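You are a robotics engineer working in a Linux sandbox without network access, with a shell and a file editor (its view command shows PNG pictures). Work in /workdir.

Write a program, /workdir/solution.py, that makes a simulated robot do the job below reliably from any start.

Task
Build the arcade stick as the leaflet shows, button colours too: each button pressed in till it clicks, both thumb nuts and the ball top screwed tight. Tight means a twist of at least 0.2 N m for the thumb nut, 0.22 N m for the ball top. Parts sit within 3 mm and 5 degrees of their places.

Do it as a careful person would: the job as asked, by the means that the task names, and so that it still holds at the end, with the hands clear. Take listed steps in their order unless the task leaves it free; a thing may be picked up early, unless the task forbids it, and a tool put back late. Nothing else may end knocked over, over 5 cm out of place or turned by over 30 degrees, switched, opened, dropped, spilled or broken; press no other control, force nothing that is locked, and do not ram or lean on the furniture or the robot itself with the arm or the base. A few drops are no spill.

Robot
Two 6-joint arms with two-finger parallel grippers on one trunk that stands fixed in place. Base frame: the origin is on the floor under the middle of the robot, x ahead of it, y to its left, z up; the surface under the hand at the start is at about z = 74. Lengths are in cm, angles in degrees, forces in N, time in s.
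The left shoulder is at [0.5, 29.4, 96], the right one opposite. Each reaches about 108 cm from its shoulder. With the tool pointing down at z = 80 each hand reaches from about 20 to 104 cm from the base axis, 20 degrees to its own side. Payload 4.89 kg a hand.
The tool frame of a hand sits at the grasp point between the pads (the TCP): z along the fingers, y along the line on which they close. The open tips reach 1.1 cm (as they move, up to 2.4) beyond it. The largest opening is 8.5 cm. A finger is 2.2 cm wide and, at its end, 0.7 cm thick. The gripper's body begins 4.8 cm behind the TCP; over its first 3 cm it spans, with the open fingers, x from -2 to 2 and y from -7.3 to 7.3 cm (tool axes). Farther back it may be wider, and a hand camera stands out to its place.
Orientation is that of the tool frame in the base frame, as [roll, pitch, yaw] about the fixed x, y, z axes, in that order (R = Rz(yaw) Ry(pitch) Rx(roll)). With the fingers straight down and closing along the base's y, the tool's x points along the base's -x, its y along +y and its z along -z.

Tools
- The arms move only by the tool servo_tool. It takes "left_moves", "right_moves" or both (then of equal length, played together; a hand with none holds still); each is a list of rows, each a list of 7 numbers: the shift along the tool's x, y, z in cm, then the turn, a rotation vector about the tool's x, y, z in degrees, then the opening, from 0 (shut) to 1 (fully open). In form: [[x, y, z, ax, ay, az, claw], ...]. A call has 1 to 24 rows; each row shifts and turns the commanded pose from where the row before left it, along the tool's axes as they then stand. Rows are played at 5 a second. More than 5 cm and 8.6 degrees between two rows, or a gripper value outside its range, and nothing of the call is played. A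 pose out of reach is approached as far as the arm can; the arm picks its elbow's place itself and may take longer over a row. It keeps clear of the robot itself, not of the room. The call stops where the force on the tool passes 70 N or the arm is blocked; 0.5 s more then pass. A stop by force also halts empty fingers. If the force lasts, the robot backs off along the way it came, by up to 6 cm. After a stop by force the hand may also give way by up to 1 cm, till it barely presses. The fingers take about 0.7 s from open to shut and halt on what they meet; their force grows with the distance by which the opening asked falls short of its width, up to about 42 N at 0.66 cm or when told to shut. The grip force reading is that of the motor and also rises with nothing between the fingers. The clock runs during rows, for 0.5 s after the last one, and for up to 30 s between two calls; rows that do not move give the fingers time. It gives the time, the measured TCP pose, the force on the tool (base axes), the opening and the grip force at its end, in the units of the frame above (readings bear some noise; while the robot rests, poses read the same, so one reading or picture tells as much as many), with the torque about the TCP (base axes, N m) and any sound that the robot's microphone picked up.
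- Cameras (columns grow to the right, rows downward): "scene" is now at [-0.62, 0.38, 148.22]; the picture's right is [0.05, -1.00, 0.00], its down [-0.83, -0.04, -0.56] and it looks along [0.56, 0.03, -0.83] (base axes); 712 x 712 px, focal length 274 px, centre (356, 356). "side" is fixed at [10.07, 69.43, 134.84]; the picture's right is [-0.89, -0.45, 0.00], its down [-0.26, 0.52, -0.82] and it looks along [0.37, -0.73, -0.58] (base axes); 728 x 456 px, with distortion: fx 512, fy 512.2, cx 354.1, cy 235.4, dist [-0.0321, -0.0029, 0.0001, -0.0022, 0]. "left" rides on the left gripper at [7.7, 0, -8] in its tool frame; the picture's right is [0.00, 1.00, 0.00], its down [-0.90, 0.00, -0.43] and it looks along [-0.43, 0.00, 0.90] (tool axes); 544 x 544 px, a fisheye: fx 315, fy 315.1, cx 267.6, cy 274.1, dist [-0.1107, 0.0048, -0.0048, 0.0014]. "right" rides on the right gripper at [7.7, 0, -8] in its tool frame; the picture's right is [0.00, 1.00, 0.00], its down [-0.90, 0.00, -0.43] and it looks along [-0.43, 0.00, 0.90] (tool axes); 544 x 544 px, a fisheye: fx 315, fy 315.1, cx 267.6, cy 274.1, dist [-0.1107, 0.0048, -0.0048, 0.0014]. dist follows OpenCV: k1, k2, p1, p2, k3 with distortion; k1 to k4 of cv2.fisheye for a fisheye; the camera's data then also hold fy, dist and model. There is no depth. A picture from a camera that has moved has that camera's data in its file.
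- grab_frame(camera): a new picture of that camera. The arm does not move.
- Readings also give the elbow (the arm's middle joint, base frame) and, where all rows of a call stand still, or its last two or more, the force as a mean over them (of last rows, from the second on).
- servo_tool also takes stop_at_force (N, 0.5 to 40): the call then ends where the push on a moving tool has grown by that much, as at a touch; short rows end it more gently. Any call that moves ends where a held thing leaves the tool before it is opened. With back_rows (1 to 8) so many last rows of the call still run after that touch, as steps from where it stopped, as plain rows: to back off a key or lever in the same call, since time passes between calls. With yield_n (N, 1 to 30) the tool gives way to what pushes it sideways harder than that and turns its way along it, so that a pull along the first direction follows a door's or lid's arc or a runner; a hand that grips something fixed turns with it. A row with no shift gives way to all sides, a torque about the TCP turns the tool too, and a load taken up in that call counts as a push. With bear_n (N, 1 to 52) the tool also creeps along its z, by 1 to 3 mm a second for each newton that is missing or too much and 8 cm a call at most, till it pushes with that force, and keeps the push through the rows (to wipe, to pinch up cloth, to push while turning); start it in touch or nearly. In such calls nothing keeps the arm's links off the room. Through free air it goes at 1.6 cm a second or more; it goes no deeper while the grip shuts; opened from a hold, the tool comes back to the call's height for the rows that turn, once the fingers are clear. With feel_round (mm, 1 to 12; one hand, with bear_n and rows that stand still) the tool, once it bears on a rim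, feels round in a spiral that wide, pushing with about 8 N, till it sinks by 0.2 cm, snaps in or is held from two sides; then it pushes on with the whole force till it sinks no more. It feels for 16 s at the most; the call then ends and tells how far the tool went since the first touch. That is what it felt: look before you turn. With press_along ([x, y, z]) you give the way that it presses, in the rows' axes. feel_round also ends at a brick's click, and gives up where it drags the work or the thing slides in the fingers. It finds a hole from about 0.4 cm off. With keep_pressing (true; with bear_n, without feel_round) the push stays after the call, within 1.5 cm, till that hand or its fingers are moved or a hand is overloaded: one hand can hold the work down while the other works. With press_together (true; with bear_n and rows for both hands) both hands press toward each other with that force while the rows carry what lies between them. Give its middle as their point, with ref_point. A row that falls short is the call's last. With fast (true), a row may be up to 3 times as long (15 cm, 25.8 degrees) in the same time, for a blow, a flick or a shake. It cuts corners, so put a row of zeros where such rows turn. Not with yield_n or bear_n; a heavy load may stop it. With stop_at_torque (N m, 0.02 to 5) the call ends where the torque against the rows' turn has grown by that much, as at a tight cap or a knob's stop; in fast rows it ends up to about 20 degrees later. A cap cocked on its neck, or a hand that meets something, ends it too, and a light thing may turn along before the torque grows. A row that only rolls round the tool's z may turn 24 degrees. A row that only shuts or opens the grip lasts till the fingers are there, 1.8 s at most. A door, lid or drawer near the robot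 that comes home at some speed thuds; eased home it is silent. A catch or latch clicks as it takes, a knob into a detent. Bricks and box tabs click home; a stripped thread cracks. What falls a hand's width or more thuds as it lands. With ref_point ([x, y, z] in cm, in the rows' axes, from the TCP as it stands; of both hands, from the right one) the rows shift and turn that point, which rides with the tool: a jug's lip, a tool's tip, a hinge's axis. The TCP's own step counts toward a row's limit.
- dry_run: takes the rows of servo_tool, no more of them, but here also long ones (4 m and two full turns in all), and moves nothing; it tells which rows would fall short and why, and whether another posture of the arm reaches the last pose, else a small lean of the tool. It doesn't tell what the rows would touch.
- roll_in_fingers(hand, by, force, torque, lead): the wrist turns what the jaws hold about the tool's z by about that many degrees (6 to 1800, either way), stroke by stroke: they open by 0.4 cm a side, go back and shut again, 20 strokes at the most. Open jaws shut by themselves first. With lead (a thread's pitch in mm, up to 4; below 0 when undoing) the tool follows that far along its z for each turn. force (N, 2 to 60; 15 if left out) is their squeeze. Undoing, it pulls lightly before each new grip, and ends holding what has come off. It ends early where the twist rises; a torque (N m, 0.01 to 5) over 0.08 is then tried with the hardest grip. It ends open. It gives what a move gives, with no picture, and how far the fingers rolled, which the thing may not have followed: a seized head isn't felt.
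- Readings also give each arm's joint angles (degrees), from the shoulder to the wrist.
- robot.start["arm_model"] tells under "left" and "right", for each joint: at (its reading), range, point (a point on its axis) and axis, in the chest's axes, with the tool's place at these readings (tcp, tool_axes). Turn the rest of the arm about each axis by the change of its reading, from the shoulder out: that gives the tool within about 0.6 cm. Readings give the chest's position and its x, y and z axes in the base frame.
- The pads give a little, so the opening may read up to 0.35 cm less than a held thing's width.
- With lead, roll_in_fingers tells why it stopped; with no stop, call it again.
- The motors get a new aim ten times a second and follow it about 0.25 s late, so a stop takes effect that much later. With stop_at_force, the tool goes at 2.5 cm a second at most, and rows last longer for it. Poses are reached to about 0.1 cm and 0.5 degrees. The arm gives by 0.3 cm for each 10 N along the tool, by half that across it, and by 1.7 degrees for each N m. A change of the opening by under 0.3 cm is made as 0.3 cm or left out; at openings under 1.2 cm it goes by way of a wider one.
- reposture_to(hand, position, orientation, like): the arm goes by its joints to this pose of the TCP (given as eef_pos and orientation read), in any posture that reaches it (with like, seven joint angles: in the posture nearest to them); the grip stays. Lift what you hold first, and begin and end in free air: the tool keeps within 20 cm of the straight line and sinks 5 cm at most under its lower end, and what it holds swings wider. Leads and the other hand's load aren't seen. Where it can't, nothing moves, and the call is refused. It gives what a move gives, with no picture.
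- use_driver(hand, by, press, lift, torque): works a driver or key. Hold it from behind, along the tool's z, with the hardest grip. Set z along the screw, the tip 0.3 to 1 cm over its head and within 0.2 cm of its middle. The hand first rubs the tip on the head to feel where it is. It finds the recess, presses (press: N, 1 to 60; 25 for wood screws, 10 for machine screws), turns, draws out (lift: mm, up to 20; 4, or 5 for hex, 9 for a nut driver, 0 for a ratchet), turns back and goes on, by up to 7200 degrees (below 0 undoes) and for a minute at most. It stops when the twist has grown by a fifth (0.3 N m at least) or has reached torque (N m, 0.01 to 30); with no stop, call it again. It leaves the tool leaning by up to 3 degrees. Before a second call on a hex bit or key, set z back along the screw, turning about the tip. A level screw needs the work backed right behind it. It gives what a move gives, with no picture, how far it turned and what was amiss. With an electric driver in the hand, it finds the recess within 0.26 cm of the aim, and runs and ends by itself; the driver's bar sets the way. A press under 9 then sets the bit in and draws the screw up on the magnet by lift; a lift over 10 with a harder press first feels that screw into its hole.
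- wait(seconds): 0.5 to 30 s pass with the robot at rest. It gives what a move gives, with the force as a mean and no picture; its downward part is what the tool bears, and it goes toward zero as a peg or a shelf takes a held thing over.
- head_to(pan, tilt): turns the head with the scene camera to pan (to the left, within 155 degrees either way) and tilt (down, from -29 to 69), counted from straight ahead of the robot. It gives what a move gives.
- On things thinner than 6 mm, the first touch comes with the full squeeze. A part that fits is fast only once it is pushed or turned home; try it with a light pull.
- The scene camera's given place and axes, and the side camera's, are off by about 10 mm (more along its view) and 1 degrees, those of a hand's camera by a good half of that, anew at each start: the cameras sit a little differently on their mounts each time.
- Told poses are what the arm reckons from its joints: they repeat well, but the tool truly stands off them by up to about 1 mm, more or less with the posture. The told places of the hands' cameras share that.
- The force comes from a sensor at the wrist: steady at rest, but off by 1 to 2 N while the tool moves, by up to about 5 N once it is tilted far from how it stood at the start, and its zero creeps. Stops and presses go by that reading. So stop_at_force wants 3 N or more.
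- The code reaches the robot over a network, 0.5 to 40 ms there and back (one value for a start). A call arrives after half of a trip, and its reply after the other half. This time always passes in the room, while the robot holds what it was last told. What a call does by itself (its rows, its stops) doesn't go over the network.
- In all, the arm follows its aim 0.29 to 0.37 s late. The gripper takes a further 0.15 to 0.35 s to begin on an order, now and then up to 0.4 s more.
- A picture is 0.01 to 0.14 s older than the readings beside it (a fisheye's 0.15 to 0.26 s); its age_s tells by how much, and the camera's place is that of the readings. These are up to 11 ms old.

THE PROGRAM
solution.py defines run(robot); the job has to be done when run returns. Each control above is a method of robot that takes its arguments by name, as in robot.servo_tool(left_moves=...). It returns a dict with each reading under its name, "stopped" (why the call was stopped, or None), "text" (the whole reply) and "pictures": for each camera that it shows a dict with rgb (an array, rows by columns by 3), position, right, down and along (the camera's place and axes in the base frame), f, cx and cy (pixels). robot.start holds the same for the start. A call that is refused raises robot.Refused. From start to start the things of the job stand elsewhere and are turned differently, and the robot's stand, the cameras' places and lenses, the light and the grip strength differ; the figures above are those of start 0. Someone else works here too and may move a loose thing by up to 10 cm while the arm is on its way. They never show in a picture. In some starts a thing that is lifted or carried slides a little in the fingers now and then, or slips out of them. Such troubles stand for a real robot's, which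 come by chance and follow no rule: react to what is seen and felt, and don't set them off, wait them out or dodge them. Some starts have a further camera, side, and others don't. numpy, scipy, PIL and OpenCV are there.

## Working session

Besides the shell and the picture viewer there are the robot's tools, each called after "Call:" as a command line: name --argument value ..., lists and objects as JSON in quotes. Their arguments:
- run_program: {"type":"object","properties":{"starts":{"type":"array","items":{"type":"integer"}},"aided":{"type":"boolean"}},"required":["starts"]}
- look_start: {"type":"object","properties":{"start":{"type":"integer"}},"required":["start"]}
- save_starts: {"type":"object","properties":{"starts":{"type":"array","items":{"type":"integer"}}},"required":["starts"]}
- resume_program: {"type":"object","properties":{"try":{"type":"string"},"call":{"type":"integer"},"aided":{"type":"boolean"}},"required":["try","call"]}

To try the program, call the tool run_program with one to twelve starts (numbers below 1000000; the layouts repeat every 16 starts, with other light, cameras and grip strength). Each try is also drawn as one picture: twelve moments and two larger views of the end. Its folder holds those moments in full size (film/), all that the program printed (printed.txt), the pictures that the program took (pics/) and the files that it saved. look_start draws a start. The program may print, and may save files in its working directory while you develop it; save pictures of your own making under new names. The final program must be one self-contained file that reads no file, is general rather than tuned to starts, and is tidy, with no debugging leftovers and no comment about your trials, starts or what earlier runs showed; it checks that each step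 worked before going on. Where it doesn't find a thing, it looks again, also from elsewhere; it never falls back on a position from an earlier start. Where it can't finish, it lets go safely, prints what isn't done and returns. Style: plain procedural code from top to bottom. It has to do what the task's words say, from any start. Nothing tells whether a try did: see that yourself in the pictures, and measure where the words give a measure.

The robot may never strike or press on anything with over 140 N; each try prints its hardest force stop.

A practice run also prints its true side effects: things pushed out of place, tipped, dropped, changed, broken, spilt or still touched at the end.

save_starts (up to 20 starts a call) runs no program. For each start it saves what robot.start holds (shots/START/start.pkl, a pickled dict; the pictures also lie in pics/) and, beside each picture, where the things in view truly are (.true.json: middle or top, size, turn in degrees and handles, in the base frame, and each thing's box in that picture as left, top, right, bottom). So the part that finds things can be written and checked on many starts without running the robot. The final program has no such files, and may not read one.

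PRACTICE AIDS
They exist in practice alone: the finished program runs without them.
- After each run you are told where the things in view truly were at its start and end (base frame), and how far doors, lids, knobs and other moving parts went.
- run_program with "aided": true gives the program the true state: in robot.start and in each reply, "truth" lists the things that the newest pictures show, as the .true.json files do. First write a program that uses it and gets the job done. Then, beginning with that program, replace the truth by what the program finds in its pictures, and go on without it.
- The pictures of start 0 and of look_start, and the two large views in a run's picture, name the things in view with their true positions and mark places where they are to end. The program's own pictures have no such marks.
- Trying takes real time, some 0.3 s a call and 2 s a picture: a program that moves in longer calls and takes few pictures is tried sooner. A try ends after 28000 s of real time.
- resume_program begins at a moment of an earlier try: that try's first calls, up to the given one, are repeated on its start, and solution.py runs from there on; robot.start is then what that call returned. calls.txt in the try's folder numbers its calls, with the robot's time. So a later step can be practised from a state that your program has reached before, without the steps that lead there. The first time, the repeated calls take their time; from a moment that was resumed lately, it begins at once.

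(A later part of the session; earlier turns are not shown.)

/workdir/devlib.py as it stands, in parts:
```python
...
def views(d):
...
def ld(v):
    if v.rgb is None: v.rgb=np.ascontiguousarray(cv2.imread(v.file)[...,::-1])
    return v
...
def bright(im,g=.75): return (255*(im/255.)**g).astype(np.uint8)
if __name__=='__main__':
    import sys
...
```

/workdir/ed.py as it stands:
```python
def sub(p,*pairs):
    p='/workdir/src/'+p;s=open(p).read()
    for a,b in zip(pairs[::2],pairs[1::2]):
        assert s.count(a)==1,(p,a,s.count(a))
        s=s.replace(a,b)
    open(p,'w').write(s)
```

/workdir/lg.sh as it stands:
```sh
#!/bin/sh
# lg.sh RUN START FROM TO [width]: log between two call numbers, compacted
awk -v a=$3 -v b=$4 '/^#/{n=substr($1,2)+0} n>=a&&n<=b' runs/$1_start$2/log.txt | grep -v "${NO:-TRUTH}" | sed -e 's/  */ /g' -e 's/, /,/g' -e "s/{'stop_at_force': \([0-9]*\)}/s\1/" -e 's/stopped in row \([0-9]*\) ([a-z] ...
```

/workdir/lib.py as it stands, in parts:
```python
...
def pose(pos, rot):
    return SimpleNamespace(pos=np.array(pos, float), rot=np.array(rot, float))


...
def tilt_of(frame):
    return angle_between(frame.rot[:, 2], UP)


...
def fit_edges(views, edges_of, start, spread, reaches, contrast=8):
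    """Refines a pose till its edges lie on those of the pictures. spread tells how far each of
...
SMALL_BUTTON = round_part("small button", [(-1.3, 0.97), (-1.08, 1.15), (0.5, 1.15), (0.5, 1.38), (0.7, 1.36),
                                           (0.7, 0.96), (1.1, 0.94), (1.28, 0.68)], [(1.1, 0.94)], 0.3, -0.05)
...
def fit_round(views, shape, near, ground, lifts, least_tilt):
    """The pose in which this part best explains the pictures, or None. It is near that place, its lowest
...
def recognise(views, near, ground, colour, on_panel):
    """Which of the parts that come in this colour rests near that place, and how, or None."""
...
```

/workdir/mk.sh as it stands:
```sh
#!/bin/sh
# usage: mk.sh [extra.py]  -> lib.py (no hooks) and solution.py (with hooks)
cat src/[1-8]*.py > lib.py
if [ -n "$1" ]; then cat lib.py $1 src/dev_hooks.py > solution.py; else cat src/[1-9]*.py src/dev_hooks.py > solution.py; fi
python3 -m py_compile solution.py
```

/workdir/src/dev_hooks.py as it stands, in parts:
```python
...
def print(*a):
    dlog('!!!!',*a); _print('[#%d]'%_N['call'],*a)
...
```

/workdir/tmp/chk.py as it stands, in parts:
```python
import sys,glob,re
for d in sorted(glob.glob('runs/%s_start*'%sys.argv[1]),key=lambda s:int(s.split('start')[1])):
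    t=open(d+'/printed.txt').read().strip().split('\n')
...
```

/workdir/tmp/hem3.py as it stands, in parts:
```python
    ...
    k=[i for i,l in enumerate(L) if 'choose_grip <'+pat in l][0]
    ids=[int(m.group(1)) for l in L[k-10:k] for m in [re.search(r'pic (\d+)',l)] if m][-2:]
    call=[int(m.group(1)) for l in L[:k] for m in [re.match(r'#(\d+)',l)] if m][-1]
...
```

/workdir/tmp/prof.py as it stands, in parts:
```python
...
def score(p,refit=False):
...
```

```bash
cd /workdir; ./lg.sh 038 203 290 430 210 | grep -v "dry\|pic " | grep -v "R move" | cut -c1-200
```

```text
#290 STEP mount_button ['white',(4.0,5.7)]
 = recognise <find_round want white near [31.8 -7.2]: white small button [31.57,-7.49,75.28] rv[-0.0,0.0,0.0] sup 0.35 n60 tilt 0 2.0s
 = choose_grip <fetch_round [31.57,-7.49,77.72] rv[61.6,-169.1,-0.0] gap 4.2 room 1.75 cost 0.0
#299 746 R feel_down<grasp<fetch_round s5 [31.56,-7.44,77.75] y-139 g 4.15 0.1 
#300 748 R set_gap<grasp<fetch_round [31.56,-7.44,77.75] y-139 g 3.09 19.7 
 = work_spot <set_home_upright (array([38.49790858,5.98640671,74.61189158]),np.float64(89.95323524486916))
 = fit_flat <see_panel top panel [55.97,9.97,79.73] rv[-0.0,-0.0,-90.1] sup 0.93 n286 d[-0.03,-0.0,0.02]
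 = fit_held <line_up [61.75,5.94,82.77] rv[-2.5,-2.5,-0.0] sup 0.35 n31 d[0.14,-0.03,0.02]
#305 758 R feel_down<insert<mount_button s8 [61.74,6.0,83.01] y-179 F [-1.0,-0.4,2.3] Tz 0.03 g 3.09 19.7 
 = insert <mount_button 80.57 goal 80.43 enough 80.63
#306 759 R set_gap<mount_button [61.75,6.0,82.92] y-179 Tz 0.03 g 3.57 0.1 
#309 763 R set_gap<touch_height<press_button [61.7,5.89,86.16] y-179 g 0.0 16.3 
#311 766 R feel_down<touch_height<press_button s3 [61.61,5.97,84.51] y-179 Tz 0.02 g 0.0 16.3 TOUCH10
 = touch_height <press_button 82.09 off 1.57
!!!! white button: the button did not click in
#312 STEP mount_button ['white',(4.0,5.7)]
#315 771 R set_gap<touch_height<press_button [61.7,6.0,86.07] y179 Tz 0.02 g 0.0 16.5 
#317 774 R feel_down<touch_height<press_button s3 [61.67,5.96,84.53] y-179 g 0.0 16.6 TOUCH10
 = touch_height <press_button 82.11 off 1.59
 = recognise <find_round want white near [62.3 6.1]: white small button [61.65,5.95,80.74] rv[-95.8,34.3,111.5] sup 0.66 n114 tilt 81 2.7s
 = choose_grip <stand_up [60.91,6.55,83.09] rv[50.5,142.5,-13.5] gap 4.2 room 0.09 cost 1.5
#326 790 R feel_down<grasp<stand_up s5 [60.86,6.56,83.07] [179.9,29.9,141.0] Tz 0.04 g 4.11 0.0 
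#327 792 R set_gap<grasp<stand_up [60.86,6.56,83.06] [179.9,29.9,141.0] Tz 0.02 g 2.75 19.7 
 = work_spot <stand_up (array([38.46903275,5.99118071,74.62756332]),np.float64(89.93296632436085))
!!!! white button: the small button slipped out of the fingers
#329 STEP mount_button ['white',(4.0,5.7)]
 = recognise <find_round want white near [40. 7.7]: None 2.8s
 = recognise <find_round want white near [41.3 4.3]: white small button [41.04,4.2,75.65] rv[0.0,0.0,0.0] sup 0.47 n81 tilt 0 2.6s
 = choose_grip <fetch_round [41.04,4.2,78.07] rv[61.6,-169.1,-0.0] gap 4.2 room 1.30 cost 0.0
#343 818 R feel_down<grasp<fetch_round s5 [41.01,4.29,78.13] y-140 Tz 0.02 g 4.11 0.0 
#344 819 R set_gap<grasp<fetch_round [41.0,4.28,78.13] y-140 Tz 0.03 g 2.31 19.9 
!!!! white button: the fingers did not shut on the small button
#345 820 R set_gap<release<recover [41.03,4.28,78.12] y-140 Tz 0.02 g 2.99 0.0 
#346 STEP mount_button ['white',(4.0,5.7)]
 = recognise <find_round want white near [41.3 4.2]: white small button [41.03,4.23,75.72] rv[0.0,0.0,0.0] sup 0.47 n80 tilt 0 2.4s
 = choose_grip <fetch_round [41.03,4.23,78.32] rv[61.6,-169.1,-0.0] gap 4.2 room 1.46 cost 0.0
#355 836 R feel_down<grasp<fetch_round s5 [41.01,4.19,78.45] y-140 Tz 0.03 g 4.22 0.1 
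#356 838 R set_gap<grasp<fetch_round [41.01,4.19,78.46] y-140 Tz 0.02 g 2.31 20.2 
!!!! white button: the fingers did not shut on the small button
#357 839 R set_gap<release<recover [41.01,4.19,78.46] y-140 Tz 0.04 g 2.96 0.0 
#358 STEP mount_button ['white',(4.0,5.7)]
 = recognise <find_round want white near [41.3 4.2]: white small button [41.09,4.21,75.63] rv[-0.0,0.0,0.0] sup 0.48 n82 tilt 0 2.4s
 = choose_grip <fetch_round [41.09,4.21,78.04] rv[61.6,-169.1,-0.0] gap 4.2 room 1.30 cost 0.0
#367 854 R feel_down<grasp<fetch_round s5 [41.14,4.22,78.06] y-140 g 4.15 0.1 
#368 856 R set_gap<grasp<fetch_round [41.14,4.23,78.07] y-140 Tz 0.02 g 2.28 19.8 
!!!! white button: the fingers did not shut on the small button
#369 857 R set_gap<release<recover [41.14,4.22,78.06] y-140 g 2.99 0.0 
#370 STEP mount_button ['white',(4.0,5.7)]
 = recognise <find_round want white near [41.4 4.1]: white small button [41.12,4.15,75.84] rv[-0.0,175.4,1.7] sup 0.82 n81 tilt 175 2.1s
 = choose_grip <stand_up [41.12,4.15,77.61] rv[127.2,-127.4,-0.0] gap 4.2 room 1.25 cost 1.0 1.6s
#378 874 R feel_down<grasp<stand_up s5 [41.11,4.16,77.59] y-90 Tz 0.03 g 4.22 0.1 
#379 876 R set_gap<grasp<stand_up [41.11,4.16,77.58] y-90 Tz 0.03 g 2.75 19.8 
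 = work_spot <stand_up (array([38.46903275,5.99118071,74.62756332]),np.float64(89.93296632436085))
#382 883 R feel_down<put_down<stand_up s3 [38.51,6.04,77.52] y-90 Tz 0.03 g 2.75 19.9 TOUCH11
#383 884 R set_gap<release<put_down [38.51,6.04,77.52] y-90 Tz 0.03 g 4.15 0.1 
 = recognise <find_round want white near [38.7 6. ]: white small button [38.52,6.01,75.65] rv[-0.0,-0.0,0.0] sup 0.51 n88 tilt 0 2.1s
 = choose_grip <fetch_round [38.52,6.01,78.06] rv[61.6,-169.1,-0.0] gap 4.2 room 3.12 cost 0.0
#393 899 R feel_down<grasp<fetch_round s5 [38.53,6.04,78.04] y-140 g 4.15 0.0 
#394 901 R set_gap<grasp<fetch_round [38.53,6.05,78.03] y-140 g 2.28 19.5 
!!!! white button: the fingers did not shut on the small button
#395 902 R set_gap<release<recover [38.53,6.04,78.04] y-140 Tz 0.02 g 2.99 0.2 
#396 STEP mount_button ['white',(4.0,5.7)]
 = recognise <find_round want white near [38.8 6. ]: white small button [38.51,5.99,75.72] rv[0.0,0.0,0.0] sup 0.47 n81 tilt 0 3.2s
 = choose_grip <fetch_round [38.51,5.99,78.32] rv[61.6,-169.1,-0.0] gap 4.2 room 3.29 cost 0.0
#405 918 R feel_down<grasp<fetch_round s5 [38.5,6.03,78.45] y-139 g 4.22 0.1 
#406 920 R set_gap<grasp<fetch_round [38.51,6.03,78.46] y-139 Tz 0.02 g 2.28 19.5 
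!!!! white button: the fingers did not shut on the small button
#407 922 R set_gap<release<recover [38.51,6.03,78.47] y-139 g 2.99 0.1 
#408 STEP mount_button ['white',(4.0,5.7)]
 = recognise <find_round want white near [38.8 6.1]: white small button [38.54,5.98,75.86] rv[-0.0,177.0,2.5] sup 0.88 n87 tilt 177 2.3s
 = choose_grip <stand_up [38.54,5.03,77.59] rv[-110.3,110.5,29.6] gap 4.2 room 2.13 cost 0.0 1.8s
#416 938 R feel_down<grasp<stand_up s5 [38.49,5.08,77.56] [180.0,30.1,-90.1] Tz -0.02 g 4.11 0.1 
#417 940 R set_gap<grasp<stand_up [38.49,5.08,77.57] [180.0,30.1,-90.1] Tz -0.02 g 2.69 19.5 
 = work_spot <stand_up (array([38.46903275,5.99118071,74.62756332]),np.float64(89.93296632436085)) 1.3s
#421 949 R feel_down<put_down<stand_up s3 [38.47,7.62,77.06] [-179.9,-59.0,-90.1] F [1.0,-2.6,4.8] Tz -0.1 g 2.65 19.7 TOUCH10
#422 950 R set_gap<release<put_down [38.47,7.61,77.06] [-179.9,-59.0,-90.1] F [1.0,-2.7,3.7] Tz -0.08 g 4.11 0.0 
 = recognise <find_round want white near [38.8 6.3]: white small button [38.68,6.03,75.89] rv[70.1,69.3,-69.5] sup 0.58 n102 tilt 90 2.3s
 = choose_grip <stand_up [38.67,5.07,77.65] rv[-109.7,110.9,29.4] gap 4.2 room 2.03 cost 0.0
```

```bash
cd /workdir; cat src/45_round.py; grep -n "pic \|recognise" runs/038_start203/log.txt | awk -F: '$1>330 && $1<560' | cut -c1-150 | grep -B2 recognise | grep -v "^--" | head -50
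```

```text
# ---------------------------------------------------------------- round parts
# A round part's frame lies in its middle, with z along its axis. Its profile lists (z, radius)
# from the bottom up; its rings are circles that show on it within its silhouette.
# A fit needs a support of least. depth is how far below its middle the finger tips go, stand the
# height of the stand that it comes on, and tilts are the poses that it is searched in.

def round_part(name, profile, rings, least, depth=0.0, stand=0.0, tilts=(0, 20, 40, 62, 83, 140, 180)):
    profile = np.array([(profile[0][0], 0), *profile, (profile[-1][0], 0)])
    radius = profile[:, 1].max()
    return SimpleNamespace(name=name, profile=profile, rings=rings, least=least, depth=depth, stand=stand, tilts=tilts,
                           radius=radius, half=-profile[0, 0], waist=profile[profile[:, 1] > radius - 0.03, 0].mean())


BIG_BUTTON = round_part("button", [(-1.4, 1.33), (-1.18, 1.46), (0.68, 1.46), (0.68, 1.7), (0.78, 1.68), (0.95, 1.4),
                                   (0.95, 1.25), (1.27, 1.24), (1.42, 0.8)], [(1.27, 1.24)], 0.42, -0.1)
SMALL_BUTTON = round_part("small button", [(-1.3, 0.97), (-1.08, 1.15), (0.5, 1.15), (0.5, 1.38), (0.7, 1.36),
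                                           (0.7, 0.96), (1.1, 0.94), (1.28, 0.68)], [(1.1, 0.94)], 0.3, -0.05)
NUT = round_part("thumb nut", [(-0.7, 0.8), (-0.3, 0.8), (-0.3, 1.28), (0.48, 1.28), (0.66, 1.19)],
                 [(0.66, 1.19), (0.66, 0.33), (-0.7, 0.33), (-0.7, 0.8), (-0.3, 1.28)], 0.58, 0.25)
SLEEVE = round_part("sleeve", [(-1.6, 0.65), (1.6, 0.65)], [(1.6, 0.5), (-1.6, 0.5)], 0.56, -0.3, tilts=(0, 75, 90))
WASHER = round_part("washer", [(-0.1, 1.9), (0.1, 1.9)], [(0.1, 0.71)], 0.6, 0.45, stand=1.0, tilts=(0, 20))
BALL = round_part("ball top", [(1.75 * np.sin(a), 1.75 * np.cos(a)) for a in np.linspace(-1.3, 1.5, 15)], [], 0.85, 0.8,
                  stand=0.3, tilts=(0,))
SHAFT = round_part("shaft", [(-1.85, 0.45), (0.8, 0.45), (0.8, 0.3), (1.85, 0.3)], [], 0.3)
SHAPES_IN = {"red": [BIG_BUTTON, BALL], "yellow": [BIG_BUTTON, NUT], "green": [BIG_BUTTON], "blue": [BIG_BUTTON],
             "white": [SMALL_BUTTON, NUT], "black": [SMALL_BUTTON, SLEEVE, WASHER]}


def round_edges(shape, floor=0.0):
    """A function that gives the part's visible edges above the floor for a view and a pose."""
    heights, radii = shape.profile.T
    corners = [circle(0, 0, z, r, 0) for z, r in shape.profile[1:-1]]
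    rings = [circle(0, 0, z, r, 0) for z, r in shape.rings]
    slopes = np.diff(shape.profile, axis=0)

    def edges_of(view, frame):
        eye, rows = (view.pos - frame.pos) @ frame.rot, list(rings)
        for i, edges in enumerate(corners):
            sight = eye - edges[:, :3]
            below, above = (dz * (sight * edges[:, 3:6]).sum(1) > dr * sight[:, 2] for dz, dr in slopes[i:i + 2])
            if tuple(shape.profile[i + 1]) not in shape.rings:
                rows.append(edges[below != above])
        for (z, r), (dz, dr) in zip(shape.profile, slopes):
            if dr == 0 and np.hypot(*eye[:2]) > 2 * r:
                for side in (1, -1):
                    outward = spin(heading(eye) + side * np.degrees(np.arccos(r / np.hypot(*eye[:2]))))[:, 0]
                    count = int(dz * np.hypot(*unit(eye)[:2]) / 0.2)
                    levels = np.linspace(z, z + dz, count + 2)[1:-1]
                    rows += [[*(r * outward + level * UP), *outward, *UP, 0] for level in levels]
        rows = np.vstack(rows)
        sight = rows[:, None, :3] + unit(eye - rows[:, None, :3]) * np.geomspace(0.08, 4, 28)[:, None]
        inside = np.interp(sight[..., 2], heights, radii, 0, 0) - np.hypot(sight[..., 0], sight[..., 1])
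        return rows[(inside < 0.02).all(1) & (rows[:, :3] @ frame.rot[2] + frame.pos[2] > floor)]

    return edges_of


def resting_height(shape, axis):
    """How high the part's middle is over its lowest point when its axis points this way."""
    return (shape.profile @ [-axis[2], np.hypot(*axis[:2])]).max()


def lowest_point(shape, frame):
    return frame.pos[2] - resting_height(shape, frame.rot[:, 2])


def fit_round(views, shape, near, ground, lifts, least_tilt):
    """The pose in which this part best explains the pictures, or None. It is near that place, its lowest
    point one of the lifts over the ground. It counts as upright unless a tilt over least_tilt is clearly better."""
    sunk = max(lifts) < 0
    edges_of, fields = round_edges(shape, ground if sunk else 0), [edge_field(view.rgb) for view in views]
    shifts = np.vstack([level_grid([0, 0, lift - lifts[0]], 1.3, 0.13).reshape(-1, 3) for lift in set(lifts)])
    guesses = []
    for tilt in shape.tilts:
        for azimuth in np.linspace(0, 360, 1 + int(20 * np.sin(np.radians(tilt))), endpoint=False):
            rot = spin(azimuth) @ rotation([0, tilt, 0])
            frame, score = pose([near[0], near[1], ground + lifts[0] + resting_height(shape, rot[:, 2])], rot), 0
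            for view, field in zip(views, fields):
                pixels, normals, seen = projected_edges(view, edges_of(view, frame), frame)
                moved = project(view, frame.pos + shifts) - project(view, frame.pos)
                at = np.clip(np.round(pixels[seen] + moved[:, None]).astype(int), 0, len(field) - 1)
                along = field[at[..., 1], at[..., 0]] @ (normals[seen] @ [1, -1j]) ** 2
                score = score + along.real - 0.2 * seen.sum()
            guesses.append((score.max(), pose(frame.pos + shifts[score.argmax()], rot)))
    upright = fit_edges(views, edges_of, guesses[0][1], [0.3, 0.3, 0.3, 0, 0, 0], (5, 4, 3, 3, 2, 2), 6)
    tilted = [fit_edges(views, edges_of, guess, [0.3, 0.3, 0.3, 10, 10, 10], (4, 3, 3, 2, 2), 6)
              for _, guess in sorted(guesses, key=lambda g: -g[0])[:4]]
    fits = [fit for fit in tilted if tilt_of(fit) > least_tilt and fit.support > max(shape.least, 0.55)]
    fits += [upright] if upright.support > shape.least + 0.15 * sunk else []
    fits = [fit for fit in fits if fit.count > 40 and lowest_point(shape, fit) > ground + min(lifts) - 0.5]
    for fit in fits:
        fit.shape, fit.score = shape, fit.count * (2 - 1 / fit.support)
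    return max(fits, key=lambda fit: fit.score + 45 * (fit is upright), default=None)


def colour_of(views, fit):
    """The colour that most of the part shows."""
    inner, outer = [], []
    for view in views:
        facing = rotation(swing(UP, view.pos - fit.pos))
        radius = 0.4 if fit.shape is SLEEVE else 0.8 * fit.shape.radius
        for found, radii in ((inner, np.linspace(0.5, 1, 4) * radius), (outer, [2.4, 2.8])):
            points = np.vstack([circle(0, 0, 0, r, 0)[:, :3] for r in radii]) @ facing.T + fit.pos
            found.append(sample(view.rgb, project(view, points)[None])[0])
    inner, outer = np.vstack(inner), np.vstack(outer)
    shares = {colour: np.mean(strength > 0.12 + 2 * least) for colour, (strength, least) in tints(inner).items()
              if colour in ("red", "yellow", "green", "blue")}
    if max(shares.values()) > 0.3:
        return max(shares, key=shares.get)
    return "white" if np.median(inner.max(1)) > 0.8 * np.median(outer.max(1)) else "black"


def recognise(views, near, ground, colour, on_panel):
    """Which of the parts that come in this colour rests near that place, and how, or None."""
    fits = []
    for shape in SHAPES_IN[colour]:
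        levels = [(0.0,) if on_panel else (0.0, -0.3, -TRAY_THICKNESS, shape.stand)]
        if on_panel and colour != "black" and shape is not NUT:     # an empty hole looks like a sunken black part
            levels += [(-1.0, -0.7, -1.3), (-1.8, -1.5, -2.1)]
        least_tilt = 55 if shape is SMALL_BUTTON and colour == "black" else 9
        fits += [fit_round(views, shape, near, ground, lifts, least_tilt) for lifts in levels]
    part = max(filter(None, fits), key=lambda fit: fit.score, default=None)
    if part:
        part.colour = colour_of(views, part)
        if part.shape is NUT and part.colour == "white":        # brass that glares
            part.colour = "yellow"
    return part


def hole_in_ball(view, ball):
    """The direction in which the ball's threaded hole faces, if the picture shows it: a spot darker
    than the ball's smooth shading, which holds all round it."""
    flat = level_grid([0, 0, 0], 1, 0.04).reshape(-1, 3)
    flat = flat[np.linalg.norm(flat, axis=1) < 0.9]
    flat[:, 2] = np.sqrt(1 - (flat ** 2).sum(1))
    directions = flat @ rotation(swing(UP, view.pos - ball.pos)).T
    red = np.log(sample(view.rgb[..., 0], project(view, ball.pos + 1.72 * directions)[None])[0] + 10.0)
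    shading = np.column_stack([flat[:, 0] ** i * flat[:, 1] ** j for i in range(5) for j in range(5 - i)])
    weight = np.ones(len(red))
    for _ in range(5):
        dark = shading @ np.linalg.lstsq(shading * weight[:, None], red * weight, rcond=None)[0] - red
        weight = 1 / np.hypot(1, dark / 0.05)
    apart = np.degrees(np.arccos(np.clip(flat @ flat.T, -1, 1)))
    spot, ring = apart < 8, (apart > 16) & (apart < 26)
    score = spot @ dark / spot.sum(1) - 2 * ring @ np.minimum(np.abs(dark), 0.3) / ring.sum(1)
    return directions[score.argmax()] if score.max() > 0.21 else None


340:#212     pic 47 look_closely<find_round<fetch_round
342:#214     pic 48 look_closely<find_round<fetch_round
343:        = recognise <find_round want yellow near [49.7  4.2]: None 3.2s
345:#217     pic 49 look_closely<find_round<fetch_round
347:#219     pic 50 look_closely<find_round<fetch_round
348:        = recognise <find_round want yellow near [44.2  6.3]: yellow thumb nut [44.34, 6.27, 75.22] rv[-0.0, 0.0, 0.0] sup 0.79 n151 tilt 0 2.2s
389:#249     pic 52 look_closely<find_round<fetch_round
391:#251     pic 53 look_closely<find_round<fetch_round
392:        = recognise <find_round want white near [36.8 -1.5]: white small button [36.68, -1.62, 75.87] rv[-0.0, 0.0, 0.0] sup 0.74 n126 tilt 0 2.1s
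415:#271     pic 55 look_closely<find_round<fetch_round
417:#273     pic 56 look_closely<find_round<fetch_round
418:        = recognise <find_round want black near [56.7 -8.6]: black small button [56.63, -8.55, 75.96] rv[0.0, -0.0, -0.0] sup 0.47 n80 tilt 0 1.6s
441:#293     pic 58 look_closely<find_round<fetch_round
443:#295     pic 59 look_closely<find_round<fetch_round
444:        = recognise <find_round want white near [31.8 -7.2]: white small button [31.57, -7.49, 75.28] rv[-0.0, 0.0, 0.0] sup 0.35 n60 tilt 0 2.0s
475:#321     pic 61 look_closely<find_round<fetch_round
477:#323     pic 62 look_closely<find_round<fetch_round
478:        = recognise <find_round want white near [62.3  6.1]: white small button [61.65, 5.95, 80.74] rv[-95.8, 34.3, 111.5] sup 0.66 n114 tilt 81 
488:#332     pic 63 look_closely<find_round<fetch_round
490:#334     pic 64 look_closely<find_round<fetch_round
491:        = recognise <find_round want white near [40.   7.7]: None 2.8s
493:#337     pic 65 look_closely<find_round<fetch_round
495:#339     pic 66 look_closely<find_round<fetch_round
496:        = recognise <find_round want white near [41.3  4.3]: white small button [41.04, 4.2, 75.65] rv[0.0, 0.0, 0.0] sup 0.47 n81 tilt 0 2.6s
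506:#349     pic 67 look_closely<find_round<fetch_round
508:#351     pic 68 look_closely<find_round<fetch_round
509:        = recognise <find_round want white near [41.3  4.2]: white small button [41.03, 4.23, 75.72] rv[0.0, 0.0, 0.0] sup 0.47 n80 tilt 0 2.4s
519:#361     pic 69 look_closely<find_round<fetch_round
521:#363     pic 70 look_closely<find_round<fetch_round
522:        = recognise <find_round want white near [41.3  4.2]: white small button [41.09, 4.21, 75.63] rv[-0.0, 0.0, 0.0] sup 0.48 n82 tilt 0 2.4s
532:#373     pic 71 look_closely<find_round<fetch_round
534:#375     pic 72 look_closely<find_round<fetch_round
535:        = recognise <find_round want white near [41.4  4.1]: white small button [41.12, 4.15, 75.84] rv[-0.0, 175.4, 1.7] sup 0.82 n81 tilt 175 2.
546:#387     pic 73 look_closely<find_round<fetch_round
548:#389     pic 74 look_closely<find_round<fetch_round
549:        = recognise <find_round want white near [38.7  6. ]: white small button [38.52, 6.01, 75.65] rv[-0.0, -0.0, 0.0] sup 0.51 n88 tilt 0 2.1s
```

```bash
cd /workdir; cat src/30_camera.py; ls tmp/*.py | tr '\n' ' '
```

```text
# ---------------------------------------------------------------- pictures

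def mounted(view, mount):
    """The view with the camera's told place corrected for how it sits on its mount."""
    corrected = SimpleNamespace(**vars(view))
    corrected.pos = view.told.pos + view.told.rot @ mount[:3]
    corrected.rot = view.told.rot @ rotation(mount[3:])
    return corrected


def look(arm):
    picture = arm.robot.grab_frame(camera=arm.side)["pictures"][arm.side]
    told = pose(picture["position"], np.transpose([picture["right"], picture["down"], picture["along"]]))
    view = SimpleNamespace(rgb=np.asarray(picture["rgb"], np.uint8), told=told, dist=picture["dist"],
                           focal=np.array([picture["f"], picture["fy"]]),
                           centre=np.array([picture["cx"], picture["cy"]]),
                           tool=tool_pose(arm), gap=reading(arm, "finger_gap"))
    return mounted(view, arm.mount)


def viewpoint(target, distance, yaw, pitch=0.0):
    """The tool pose that puts the target in the middle of the hand's picture."""
    rot = tool_rotation(yaw, pitch)
    return pose(target - rot @ (CAMERA_LOOK * distance + CAMERA_PLACE), rot)


def lens(view, theta):
    k, t = view.dist, theta * theta
    return 1 + t * (k[0] + t * (k[1] + t * (k[2] + t * k[3])))


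def project(view, points):
    q = (points - view.pos) @ view.rot
    radius = np.hypot(q[..., 0], q[..., 1]) + 1e-9
    theta = np.minimum(np.arctan2(radius, q[..., 2]), 1.3)
    return view.centre + view.focal * q[..., :2] * (theta * lens(view, theta) / radius)[..., None]


def rays(view, pixels):
    q = (np.asarray(pixels, float) - view.centre) / view.focal
    theta = bent = np.linalg.norm(q, axis=-1)
    for _ in range(10):
        theta = bent / lens(view, theta)
    return np.concatenate([unit(q) * np.sin(theta)[..., None], np.cos(theta)[..., None]], -1) @ view.rot.T


def on_level(view, pixels, z):
    direction = rays(view, pixels)
    return view.pos + direction * ((z - view.pos[2]) / np.minimum(direction[..., 2], -0.05))[..., None]


def in_picture(view, pixels):
    size = np.array(view.rgb.shape[1::-1])
    inside = np.all((pixels > 4) & (pixels < size - 5), axis=-1)
    return inside & (np.linalg.norm((pixels - view.centre) / view.focal, axis=-1) < 0.87)


def sample(image, pixels):
    pixels = pixels.astype(np.float32)
    return cv2.remap(image, pixels[..., 0], pixels[..., 1], cv2.INTER_LINEAR)


def level_grid(centre, half, cell):
    """Points on a level square; rows run along y, columns along x."""
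    steps = np.arange(-int(half / cell), int(half / cell) + 1) * cell
    return np.stack(np.meshgrid(steps, steps, [0.0]), -1)[:, :, 0] + centre


# ---------------------------------------------------------------- finding things by their edges
# An outline is a list of edge points; each row holds the point, the direction in which one
# leaves the face there, the edge's tangent, and whether the face is brighter (1) or darker (-1)
# than what lies beyond, or either (0).

def outline_rows(points, outward, polarity):
    return np.column_stack([points, outward, np.cross(UP, outward), np.full(len(points), polarity)])


def circle(x, y, z, radius, polarity, hole=False):
    a = np.linspace(0, 2 * np.pi, int(14 + 18 * radius), endpoint=False)
    radial = np.column_stack([np.cos(a), np.sin(a), 0 * a])
    return outline_rows([x, y, z] + radius * radial, -radial if hole else radial, polarity)


def rectangle(x, y, z, half_x, half_y, polarity, spacing=0.3):
    sides = []
    for outward, distance, length in [((1, 0), half_x, half_y), ((-1, 0), half_x, half_y),
                                      ((0, 1), half_y, half_x), ((0, -1), half_y, half_x)]:
        outward = np.array([*outward, 0.0])
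        along = np.linspace(0.15 - length, length - 0.15, int(2 * length / spacing) + 1)[:, None]
        points = [x, y, z] + distance * outward + along * np.cross(UP, outward)
        sides.append(outline_rows(points, np.tile(outward, (len(points), 1)), polarity))
    return np.vstack(sides)


def projected_edges(view, edges, frame):
    """The edge points in the picture, their outward normals there, and which of them are in sight."""
    points = edges[:, :3] @ frame.rot.T + frame.pos
    pixels = project(view, points)
    normals = unit(project(view, points + 0.01 * edges[:, 6:9] @ frame.rot.T) - pixels)[:, ::-1] * [1, -1]
    outward = project(view, points + 0.01 * edges[:, 3:6] @ frame.rot.T) - pixels
    normals *= np.where((outward * normals).sum(1) < 0, -1, 1)[:, None]
    return pixels, normals, in_picture(view, pixels) & ~behind_hand(view, points)


def edge_field(image):
    """Edge direction at each pixel as a complex number of twice its angle; weak edges count less."""
    image = cv2.GaussianBlur(image.astype(np.float32), (0, 0), 0.8)
    gx, gy = (cv2.Sobel(image, cv2.CV_32F, *order, scale=1 / 8) for order in ((1, 0), (0, 1)))
    weight = 1 / ((gx ** 2 + gy ** 2).sum(2) + 40)
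    real, imaginary = (cv2.GaussianBlur(f.sum(2) * weight, (0, 0), 0.8) for f in (gx ** 2 - gy ** 2, 2 * gx * gy))
    return real + 1j * imaginary


def edge_offsets(view, pixels, normals, polarity, reach):
    """For each pixel, how far along its normal the best step in colour lies, and how high it is."""
    steps = np.arange(-reach - 1.5, reach + 1.6, 0.5)
    line, image = pixels[:, None] + steps[:, None] * normals[:, None], view.rgb.astype(np.float32)
    profile = np.mean([sample(image, line + normals[:, None, ::-1] * [aside, -aside]) for aside in (-1, 0, 1)], 0)

    def rise(values):
        change = values[:, :-4] - values[:, 4:]
        return np.where(polarity[:, None] == 0, np.sqrt((change ** 2).mean(2)), polarity[:, None] * change.mean(2))

    height = rise(profile)
    score = height if reach > 2 else rise((profile / 255) ** 2.2)     # blur is even only in linear light
    best = score[:, 1:-1].argmax(1) + 1
    rows = np.arange(len(best))
    before, peak, after = score[rows, best - 1], score[rows, best], score[rows, best + 1]
    fine = np.clip(0.5 * (before - after) / np.minimum(before - 2 * peak + after, -1e-9), -1, 1)
    return steps[best + 2] + 0.5 * fine, np.where(peak >= np.maximum(before, after), height[rows, best], 0)


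def fit_edges(views, edges_of, start, spread, reaches, contrast=8):
    """Refines a pose till its edges lie on those of the pictures. spread tells how far each of
    x, y, z and the three turns may be off. The result's support is the share of edges found."""
    change, stiffness = np.zeros(6), 1 / np.maximum(np.array(spread, float), 1e-3) ** 2
    for reach in reaches:
        frame, matches = nudged(start, change), []
        for view in views:
            edges = edges_of(view, frame)
            pixels, normals, seen = projected_edges(view, edges, frame)
            if seen.any():
                offset, height = edge_offsets(view, pixels[seen], normals[seen], edges[seen, 9], reach)
                goal = (pixels[seen] * normals[seen]).sum(1) + offset
                matches.append((view, edges[seen, :3], normals[seen], goal, height > contrast))
        if not matches:
            return SimpleNamespace(pos=start.pos, rot=start.rot, support=0.0, count=0)

        def misses(trial):
            f = nudged(start, trial)
            return np.concatenate([(project(v, p @ f.rot.T + f.pos) * n).sum(1) - g for v, p, n, g, _ in matches])

        found = np.concatenate([m[4] for m in matches])
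        miss = misses(change)
        slopes = np.column_stack([(misses(change + 0.01 * e) - miss) / 0.01 for e in np.eye(6)])
        step, scale = np.zeros(6), max(0.4, reach / 4)
        for _ in range(6):
            weighted = slopes.T * (found / (1 + ((miss + slopes @ step) / scale) ** 2) / (3 * scale) ** 2)
            step = -np.linalg.solve(weighted @ slopes + np.diag(stiffness), weighted @ miss + stiffness * change)
        change = change + step
    frame = nudged(start, change)
    good = found & (np.abs(misses(change)) < 1.0)
    return SimpleNamespace(pos=frame.pos, rot=frame.rot, support=good.mean(), count=int(good.sum()))


def match_outline(view, outline, plane, reach, turns, cell, barred=None):
    """Searches the plane of a pose for a flat outline, but not at the places for which barred holds.
    Returns the best poses, the best first."""
    margin = int(np.linalg.norm(outline[:, :2], axis=1).max() / cell) + 1
    grid = level_grid(np.zeros(3), reach + margin * cell, cell) @ plane.rot.T + plane.pos
    pixels = project(view, grid)
    field = edge_field(sample(view.rgb, pixels)) * in_picture(view, pixels)
    if barred:
        field[barred(grid)] = 0
    found = []
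    for turn in turns:
        points, normals = outline[:, :3] @ spin(turn).T, outline[:, 3:6] @ spin(turn).T
        cells = tuple((np.round(points[:, 1::-1] / cell).astype(int) + margin).T)
        kernel = np.zeros((2 * margin + 1, 2 * margin + 1), complex)
        np.add.at(kernel, cells, (normals[:, :2] @ [1, 1j]) ** 2)
        score = sum(cv2.matchTemplate(np.float32(part(field)), np.float32(part(kernel)), cv2.TM_CCORR)
                    for part in (np.real, np.imag))
        _, best, _, (column, row) = cv2.minMaxLoc(score)
        found.append((best, pose(grid[row + margin, column + margin], plane.rot @ spin(turn))))
    poses = []
    for _, new in sorted(found, key=lambda f: -f[0]):
        if all(np.linalg.norm(new.pos - p.pos) > 1.5 or angle_between(new.rot[:, 0], p.rot[:, 0]) > 20 for p in poses):
            poses.append(new)
    return poses[:5]


def hand_boxes(gap):
    """The hand as boxes in the tool frame, each given by two opposite corners."""
    tip, half = tip_reach(gap), gap / 2
    boxes = []
    for s in (1, -1):
        boxes += [((-1.12, s * half, tip - 2.0), (1.12, s * (half + 0.75), tip)),
                  ((-1.12, s * half, tip - 3.8), (1.12, s * (half + 1.4), tip - 2.0)),
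                  ((-1.9, s * max(half - 0.1, 0), tip - 5.6), (1.9, s * (half + 3.2), tip - 3.8)),
                  ((-2.0, s * min(half, 1.0 + half / 2), -6.0), (2.0, s * 7.3, tip - 5.6))]
    return np.array(boxes + [((-2.0, -7.3, -7.8), (2.0, 7.3, -4.8))])


def behind_hand(view, points):
    """Which of the points the hand hides from its own camera."""
    eye = (view.pos - view.tool.pos) @ view.tool.rot
    sight = (points - view.pos) @ view.tool.rot
    ends = (hand_boxes(view.gap)[:, :, None] - eye) / np.where(np.abs(sight) < 1e-6, 1e-6, sight)
    enter, leave = ends.min(1).max(2), ends.max(1).min(2)
    return ((enter < leave + 0.012) & (enter > 0) & (enter < 1)).any(0)


tmp/all.py tmp/b0.py tmp/bl.py tmp/bl2.py tmp/bl3.py tmp/bl4.py tmp/cal0.py tmp/chk.py tmp/cls.py tmp/cls2.py tmp/e1.py tmp/e2.py tmp/e3.py tmp/e4.py tmp/e5.py tmp/e6.py tmp/f1.py tmp/f2.py tmp/f3.py tmp/f4.py tmp/f5.py tmp/fp.py tmp/g1.py tmp/g2.py tmp/g3.py tmp/h.py tmp/h1.py tmp/h2.py tmp/h3.py tmp/h4.py tmp/h5.py tmp/hem.py tmp/hem2.py tmp/hem3.py tmp/inject.py tmp/l1.py tmp/lay.py tmp/leaf.py tmp/mont.py tmp/n1.py tmp/n2.py tmp/n3.py tmp/n4.py tmp/nf.py tmp/odd.py tmp/plan1.py tmp/plan2.py tmp/plan3.py tmp/prof.py tmp/resume.py tmp/s114.py tmp/s116.py tmp/sc.py tmp/sc2.py tmp/sc3.py tmp/sc4.py tmp/sh.py tmp/smoke.py tmp/smoke2.py tmp/st.py tmp/st2.py tmp/stack.py tmp/t1.py tmp/t2.py tmp/t3.py tmp/t4.py tmp/t5.py tmp/t6.py tmp/t7.py tmp/t8.py tmp/t_drag.py tmp/t_wash.py tmp/tc.py tmp/tc2.py tmp/td.py tmp/tf.py tmp/tg.py tmp/th.py tmp/tr.py tmp/x_dry.py tmp/xw.py 
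```

```bash
cd /workdir; python3 devlib.py runs/038_start203 4 2.0 150,110,400,330 58 59 61 62 65 66 71 72; cat py
```

```text
#!/bin/sh
OMP_NUM_THREADS=1 PYTHONPATH=/workdir:$PYTHONPATH exec python3 "$@"
```

View /workdir/tmp/a.png

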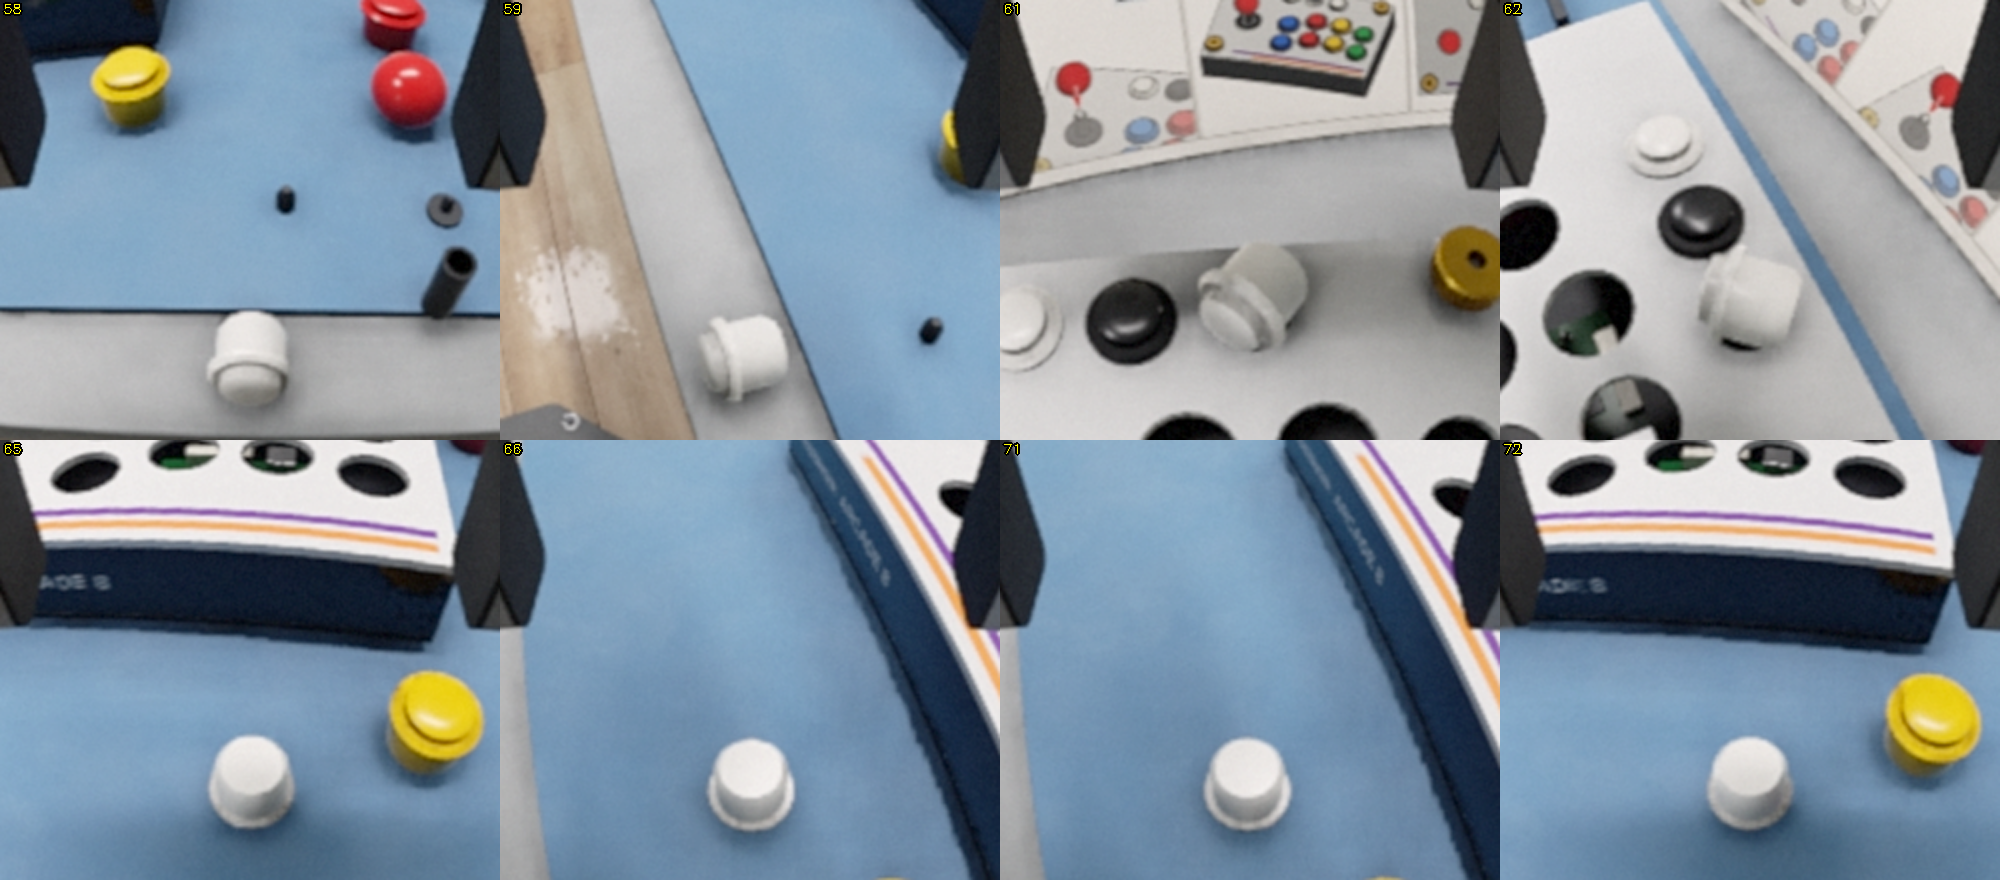

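```bash
cd /workdir; cat > tmp/w1.py <<'E'
import lib
from lib import *
from devlib import *
V=views('runs/038_start203')
orig=lib.fit_edges
def fe(views,e,start,*a,**k):
    r=orig(views,e,start,*a,**k); print('     start tilt %.0f -> tilt %.0f sup %.2f n %d pos %s'%(tilt_of(start),tilt_of(r),r.support,r.count,r.pos.round(2))); return r
lib.fit_edges=fe
for ids,near in [((58,59),(31.8,-7.2)),((65,66),(41.3,4.3)),((67,68),(41.3,4.2)),((71,72),(41.4,4.1)),((73,74),(38.7,6))]:
    vs=[ld(V[i]) for i in ids]; print(ids)
    r=fit_round(vs,SMALL_BUTTON,np.array(near),vs[0].tray,(0.0,-0.3,-0.6,0.0),9)
E
./py tmp/w1.py; grep -h "recognise.*white small button" runs/03[0-8]_*/log.txt | sed -e 's/.*sup \([0-9.]*\) n[0-9]* tilt \([0-9]*\).*/\1 \2/' | awk '{b=int($1*20)/20; t=($2<1)?"up":"tilt"; c[t" "b]++} END{for(k in c)print k,c[k]}' | sort
```

```text
(58, 59)
     start tilt 0 -> tilt 0 sup 0.36 n 61 pos [31.57 -7.49 75.28]
     start tilt 20 -> tilt 11 sup 0.40 n 71 pos [31.43 -7.55 75.4 ]
     start tilt 20 -> tilt 16 sup 0.44 n 77 pos [31.35 -7.4  75.4 ]
     start tilt 20 -> tilt 18 sup 0.45 n 79 pos [31.33 -7.33 75.47]
     start tilt 83 -> tilt 92 sup 0.53 n 95 pos [31.36 -7.3  75.12]
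(65, 66)
     start tilt 0 -> tilt 0 sup 0.46 n 78 pos [41.03  4.18 75.71]
     start tilt 0 -> tilt 3 sup 0.47 n 81 pos [40.99  4.17 75.8 ]
     start tilt 20 -> tilt 15 sup 0.42 n 71 pos [40.97  4.11 75.91]
     start tilt 20 -> tilt 20 sup 0.38 n 69 pos [41.02  4.25 75.83]
     start tilt 180 -> tilt 174 sup 0.83 n 83 pos [41.02  4.19 75.88]
(67, 68)
     start tilt 0 -> tilt 0 sup 0.50 n 86 pos [41.08  4.25 75.61]
     start tilt 0 -> tilt 4 sup 0.53 n 91 pos [41.03  4.25 75.7 ]
     start tilt 20 -> tilt 24 sup 0.45 n 80 pos [41.17  4.29 75.64]
     start tilt 20 -> tilt 18 sup 0.41 n 73 pos [41.03  4.19 75.81]
     start tilt 20 -> tilt 29 sup 0.40 n 71 pos [41.13  4.34 75.7 ]
(71, 72)
     start tilt 0 -> tilt 0 sup 0.44 n 75 pos [41.11  4.16 75.68]
     start tilt 0 -> tilt 3 sup 0.47 n 81 pos [41.08  4.15 75.75]
     start tilt 20 -> tilt 28 sup 0.40 n 70 pos [41.21  4.26 75.71]
     start tilt 20 -> tilt 19 sup 0.41 n 72 pos [41.12  4.13 75.81]
     start tilt 20 -> tilt 17 sup 0.41 n 73 pos [41.14  4.13 75.82]
(73, 74)
     start tilt 0 -> tilt 0 sup 0.48 n 83 pos [38.5   5.99 75.73]
     start tilt 0 -> tilt 4 sup 0.49 n 83 pos [38.47  5.96 75.84]
     start tilt 20 -> tilt 28 sup 0.45 n 77 pos [38.63  6.16 75.65]
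     start tilt 20 -> tilt 20 sup 0.38 n 67 pos [38.5   5.95 75.94]
     start tilt 20 -> tilt 18 sup 0.41 n 73 pos [38.52  6.06 75.78]
tilt 0.55 1
tilt 0.6 7
tilt 0.65 4
tilt 0.7 4
tilt 0.75 1
tilt 0.8 1
tilt 0.85 1
up 0.35 1
up 0.45 4
up 0.5 1
up 0.55 1
up 0.6 5
up 0.65 30
up 0.7 27
up 0.75 8
up 0.8 1
up 0.85 1
```

```bash
cd /workdir; nproc; cat > tmp/e1.py <<'E'
from ed import sub
sub('45_round.py',
'''def fit_round(views, shape, near, ground, lifts, least_tilt):
    """The pose in which this part best explains the pictures, or None. It is near that place, its lowest
    point one of the lifts over the ground. It counts as upright unless a tilt over least_tilt is clearly better."""
    sunk = max(lifts) < 0
''','''def fit_round(views, shape, near, ground, lifts, faint):
    """The pose in which this part best explains the pictures, or None. It is near that place, its lowest
    point one of the lifts over the ground. It counts as upright unless a tilted pose is clearly better,
    the more so if its edges are faint."""
    sunk, (least_tilt, least_support) = max(lifts) < 0, (55, 0.55) if faint else (9, 0.48)
''',
'''            guesses.append((score.max(), pose(frame.pos + shifts[score.argmax()], rot)))
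    upright = fit_edges(views, edges_of, guesses[0][1], [0.3, 0.3, 0.3, 0, 0, 0], (5, 4, 3, 3, 2, 2), 6)
    tilted = [fit_edges(views, edges_of, guess, [0.3, 0.3, 0.3, 10, 10, 10], (4, 3, 3, 2, 2), 6)
              for _, guess in sorted(guesses, key=lambda g: -g[0])[:4]]
    fits = [fit for fit in tilted if tilt_of(fit) > least_tilt and fit.support > max(shape.least, 0.55)]
''','''            guesses.append((score.max(), tilt, pose(frame.pos + shifts[score.argmax()], rot)))
    upright = fit_edges(views, edges_of, guesses[0][2], [0.3, 0.3, 0.3, 0, 0, 0], (5, 4, 3, 3, 2, 2), 6)
    _, tilts, guesses = zip(*sorted(guesses, key=lambda guess: -guess[0]))
    tilted = [fit_edges(views, edges_of, guess, [0.3, 0.3, 0.3, 10, 10, 10], (4, 3, 3, 2, 2), 6)
              for rank, guess in enumerate(guesses) if rank < 4 or tilts[rank] not in tilts[:rank]]
    fits = [fit for fit in tilted if tilt_of(fit) > least_tilt and fit.support > max(shape.least, least_support)]
''',
'''        least_tilt = 55 if shape is SMALL_BUTTON and colour == "black" else 9
        fits += [fit_round(views, shape, near, ground, lifts, least_tilt) for lifts in levels]
''','''        faint = shape is SMALL_BUTTON and colour == "black"
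        fits += [fit_round(views, shape, near, ground, lifts, faint) for lifts in levels]
''')
E
./py tmp/e1.py; ./mk.sh
cat > tmp/reg.py <<'E'
import sys,re,glob,pickle
from multiprocessing import Pool
import lib
from lib import *
from devlib import *
cv2.setNumThreads(1)
def one(run):
    out=[]
    try: V=views(run)
    except Exception as e: return []
    L=open(run+'/log.txt').read().split('\n')
    for k,l in enumerate(L):
        m=re.search(r'recognise <find_round want (\w+) near \[([^]]*)\]: (.*) [0-9.]+s$',l)
        if not m: continue
        ids=[int(x.group(1)) for ll in L[max(0,k-8):k] for x in [re.search(r'pic (\d+)',ll)] if x][-2:]
        if len(ids)<2 or any(i not in V for i in ids): continue
        vs=[ld(V[i]) for i in ids]; near=np.array(list(map(float,m.group(2).split())))
        old=m.group(3); z=re.search(r'\[[^,]*,[^,]*, ([0-9.]*)\]',old)
        if z and float(z.group(1))>78.5: continue
        r=recognise(vs,near,vs[0].tray,m.group(1),False)
        new='None' if r is None else '%s %s %s sup %.2f n%d tilt %.0f'%(r.colour,r.shape.name,r.pos.round(2).tolist(),r.support,r.count,tilt_of(r))
        same=old.split(' [')[0]==new.split(' [')[0] and (r is None or abs(float(old.split('tilt ')[1])-tilt_of(r))<10)
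        out.append((same,run,ids,m.group(1),re.sub(r' rv\[[^]]*\]','',old),new))
        for v in vs:v.rgb=None
    return out
if __name__=='__main__':
    runs=sorted(sum([glob.glob('runs/%s_start*'%p) for p in sys.argv[1:]],[]));n=0
    with Pool(8) as p:
        for out in p.imap_unordered(one,runs):
            n+=len(out)
            for o in out:
                if not o[0]: print(*o[1:],flush=True)
    print(n,'calls')
E
time ./py tmp/reg.py 038 037
```

```text
2
runs/037_start182 [44, 45] white white small button [44.62, -9.51, 75.86] sup 0.64 n109 tilt 0 yellow thumb nut [44.76, -9.38, 75.93] sup 0.63 n118 tilt 18
runs/038_start194 [57, 58] black black small button [56.48, -5.98, 75.83] sup 0.39 n65 tilt 0 black small button [56.48, -6.0, 76.16] sup 0.57 n58 tilt 155
runs/038_start199 [47, 48] white white small button [31.59, -9.6, 75.87] sup 0.60 n103 tilt 0 yellow thumb nut [31.72, -9.47, 76.0] sup 0.62 n119 tilt 21
runs/038_start199 [55, 56] white blue small button [25.71, -20.48, 75.92] sup 0.35 n60 tilt 0 blue small button [25.67, -20.55, 76.13] sup 0.69 n73 tilt 146
runs/038_start203 [58, 59] white white small button [31.57, -7.49, 75.28] sup 0.35 n60 tilt 0 white small button [31.36, -7.3, 75.12] sup 0.53 n95 tilt 92
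runs/038_start203 [65, 66] white white small button [41.04, 4.2, 75.65] sup 0.47 n81 tilt 0 white small button [41.02, 4.19, 75.88] sup 0.83 n83 tilt 174
runs/038_start203 [67, 68] white white small button [41.03, 4.23, 75.72] sup 0.47 n80 tilt 0 white small button [41.07, 4.25, 75.79] sup 0.84 n82 tilt 176
runs/038_start203 [69, 70] white white small button [41.09, 4.21, 75.63] sup 0.48 n82 tilt 0 white small button [41.09, 4.22, 75.8] sup 0.90 n90 tilt 176
runs/038_start203 [73, 74] white white small button [38.52, 6.01, 75.65] sup 0.51 n88 tilt 0 white small button [38.53, 6.02, 75.81] sup 0.85 n84 tilt 176
runs/038_start203 [75, 76] white white small button [38.51, 5.99, 75.72] sup 0.47 n81 tilt 0 white small button [38.54, 6.01, 75.82] sup 0.83 n81 tilt 176
480 calls
real	7m7.136s
user	13m40.799s
sys	0m11.210s
```

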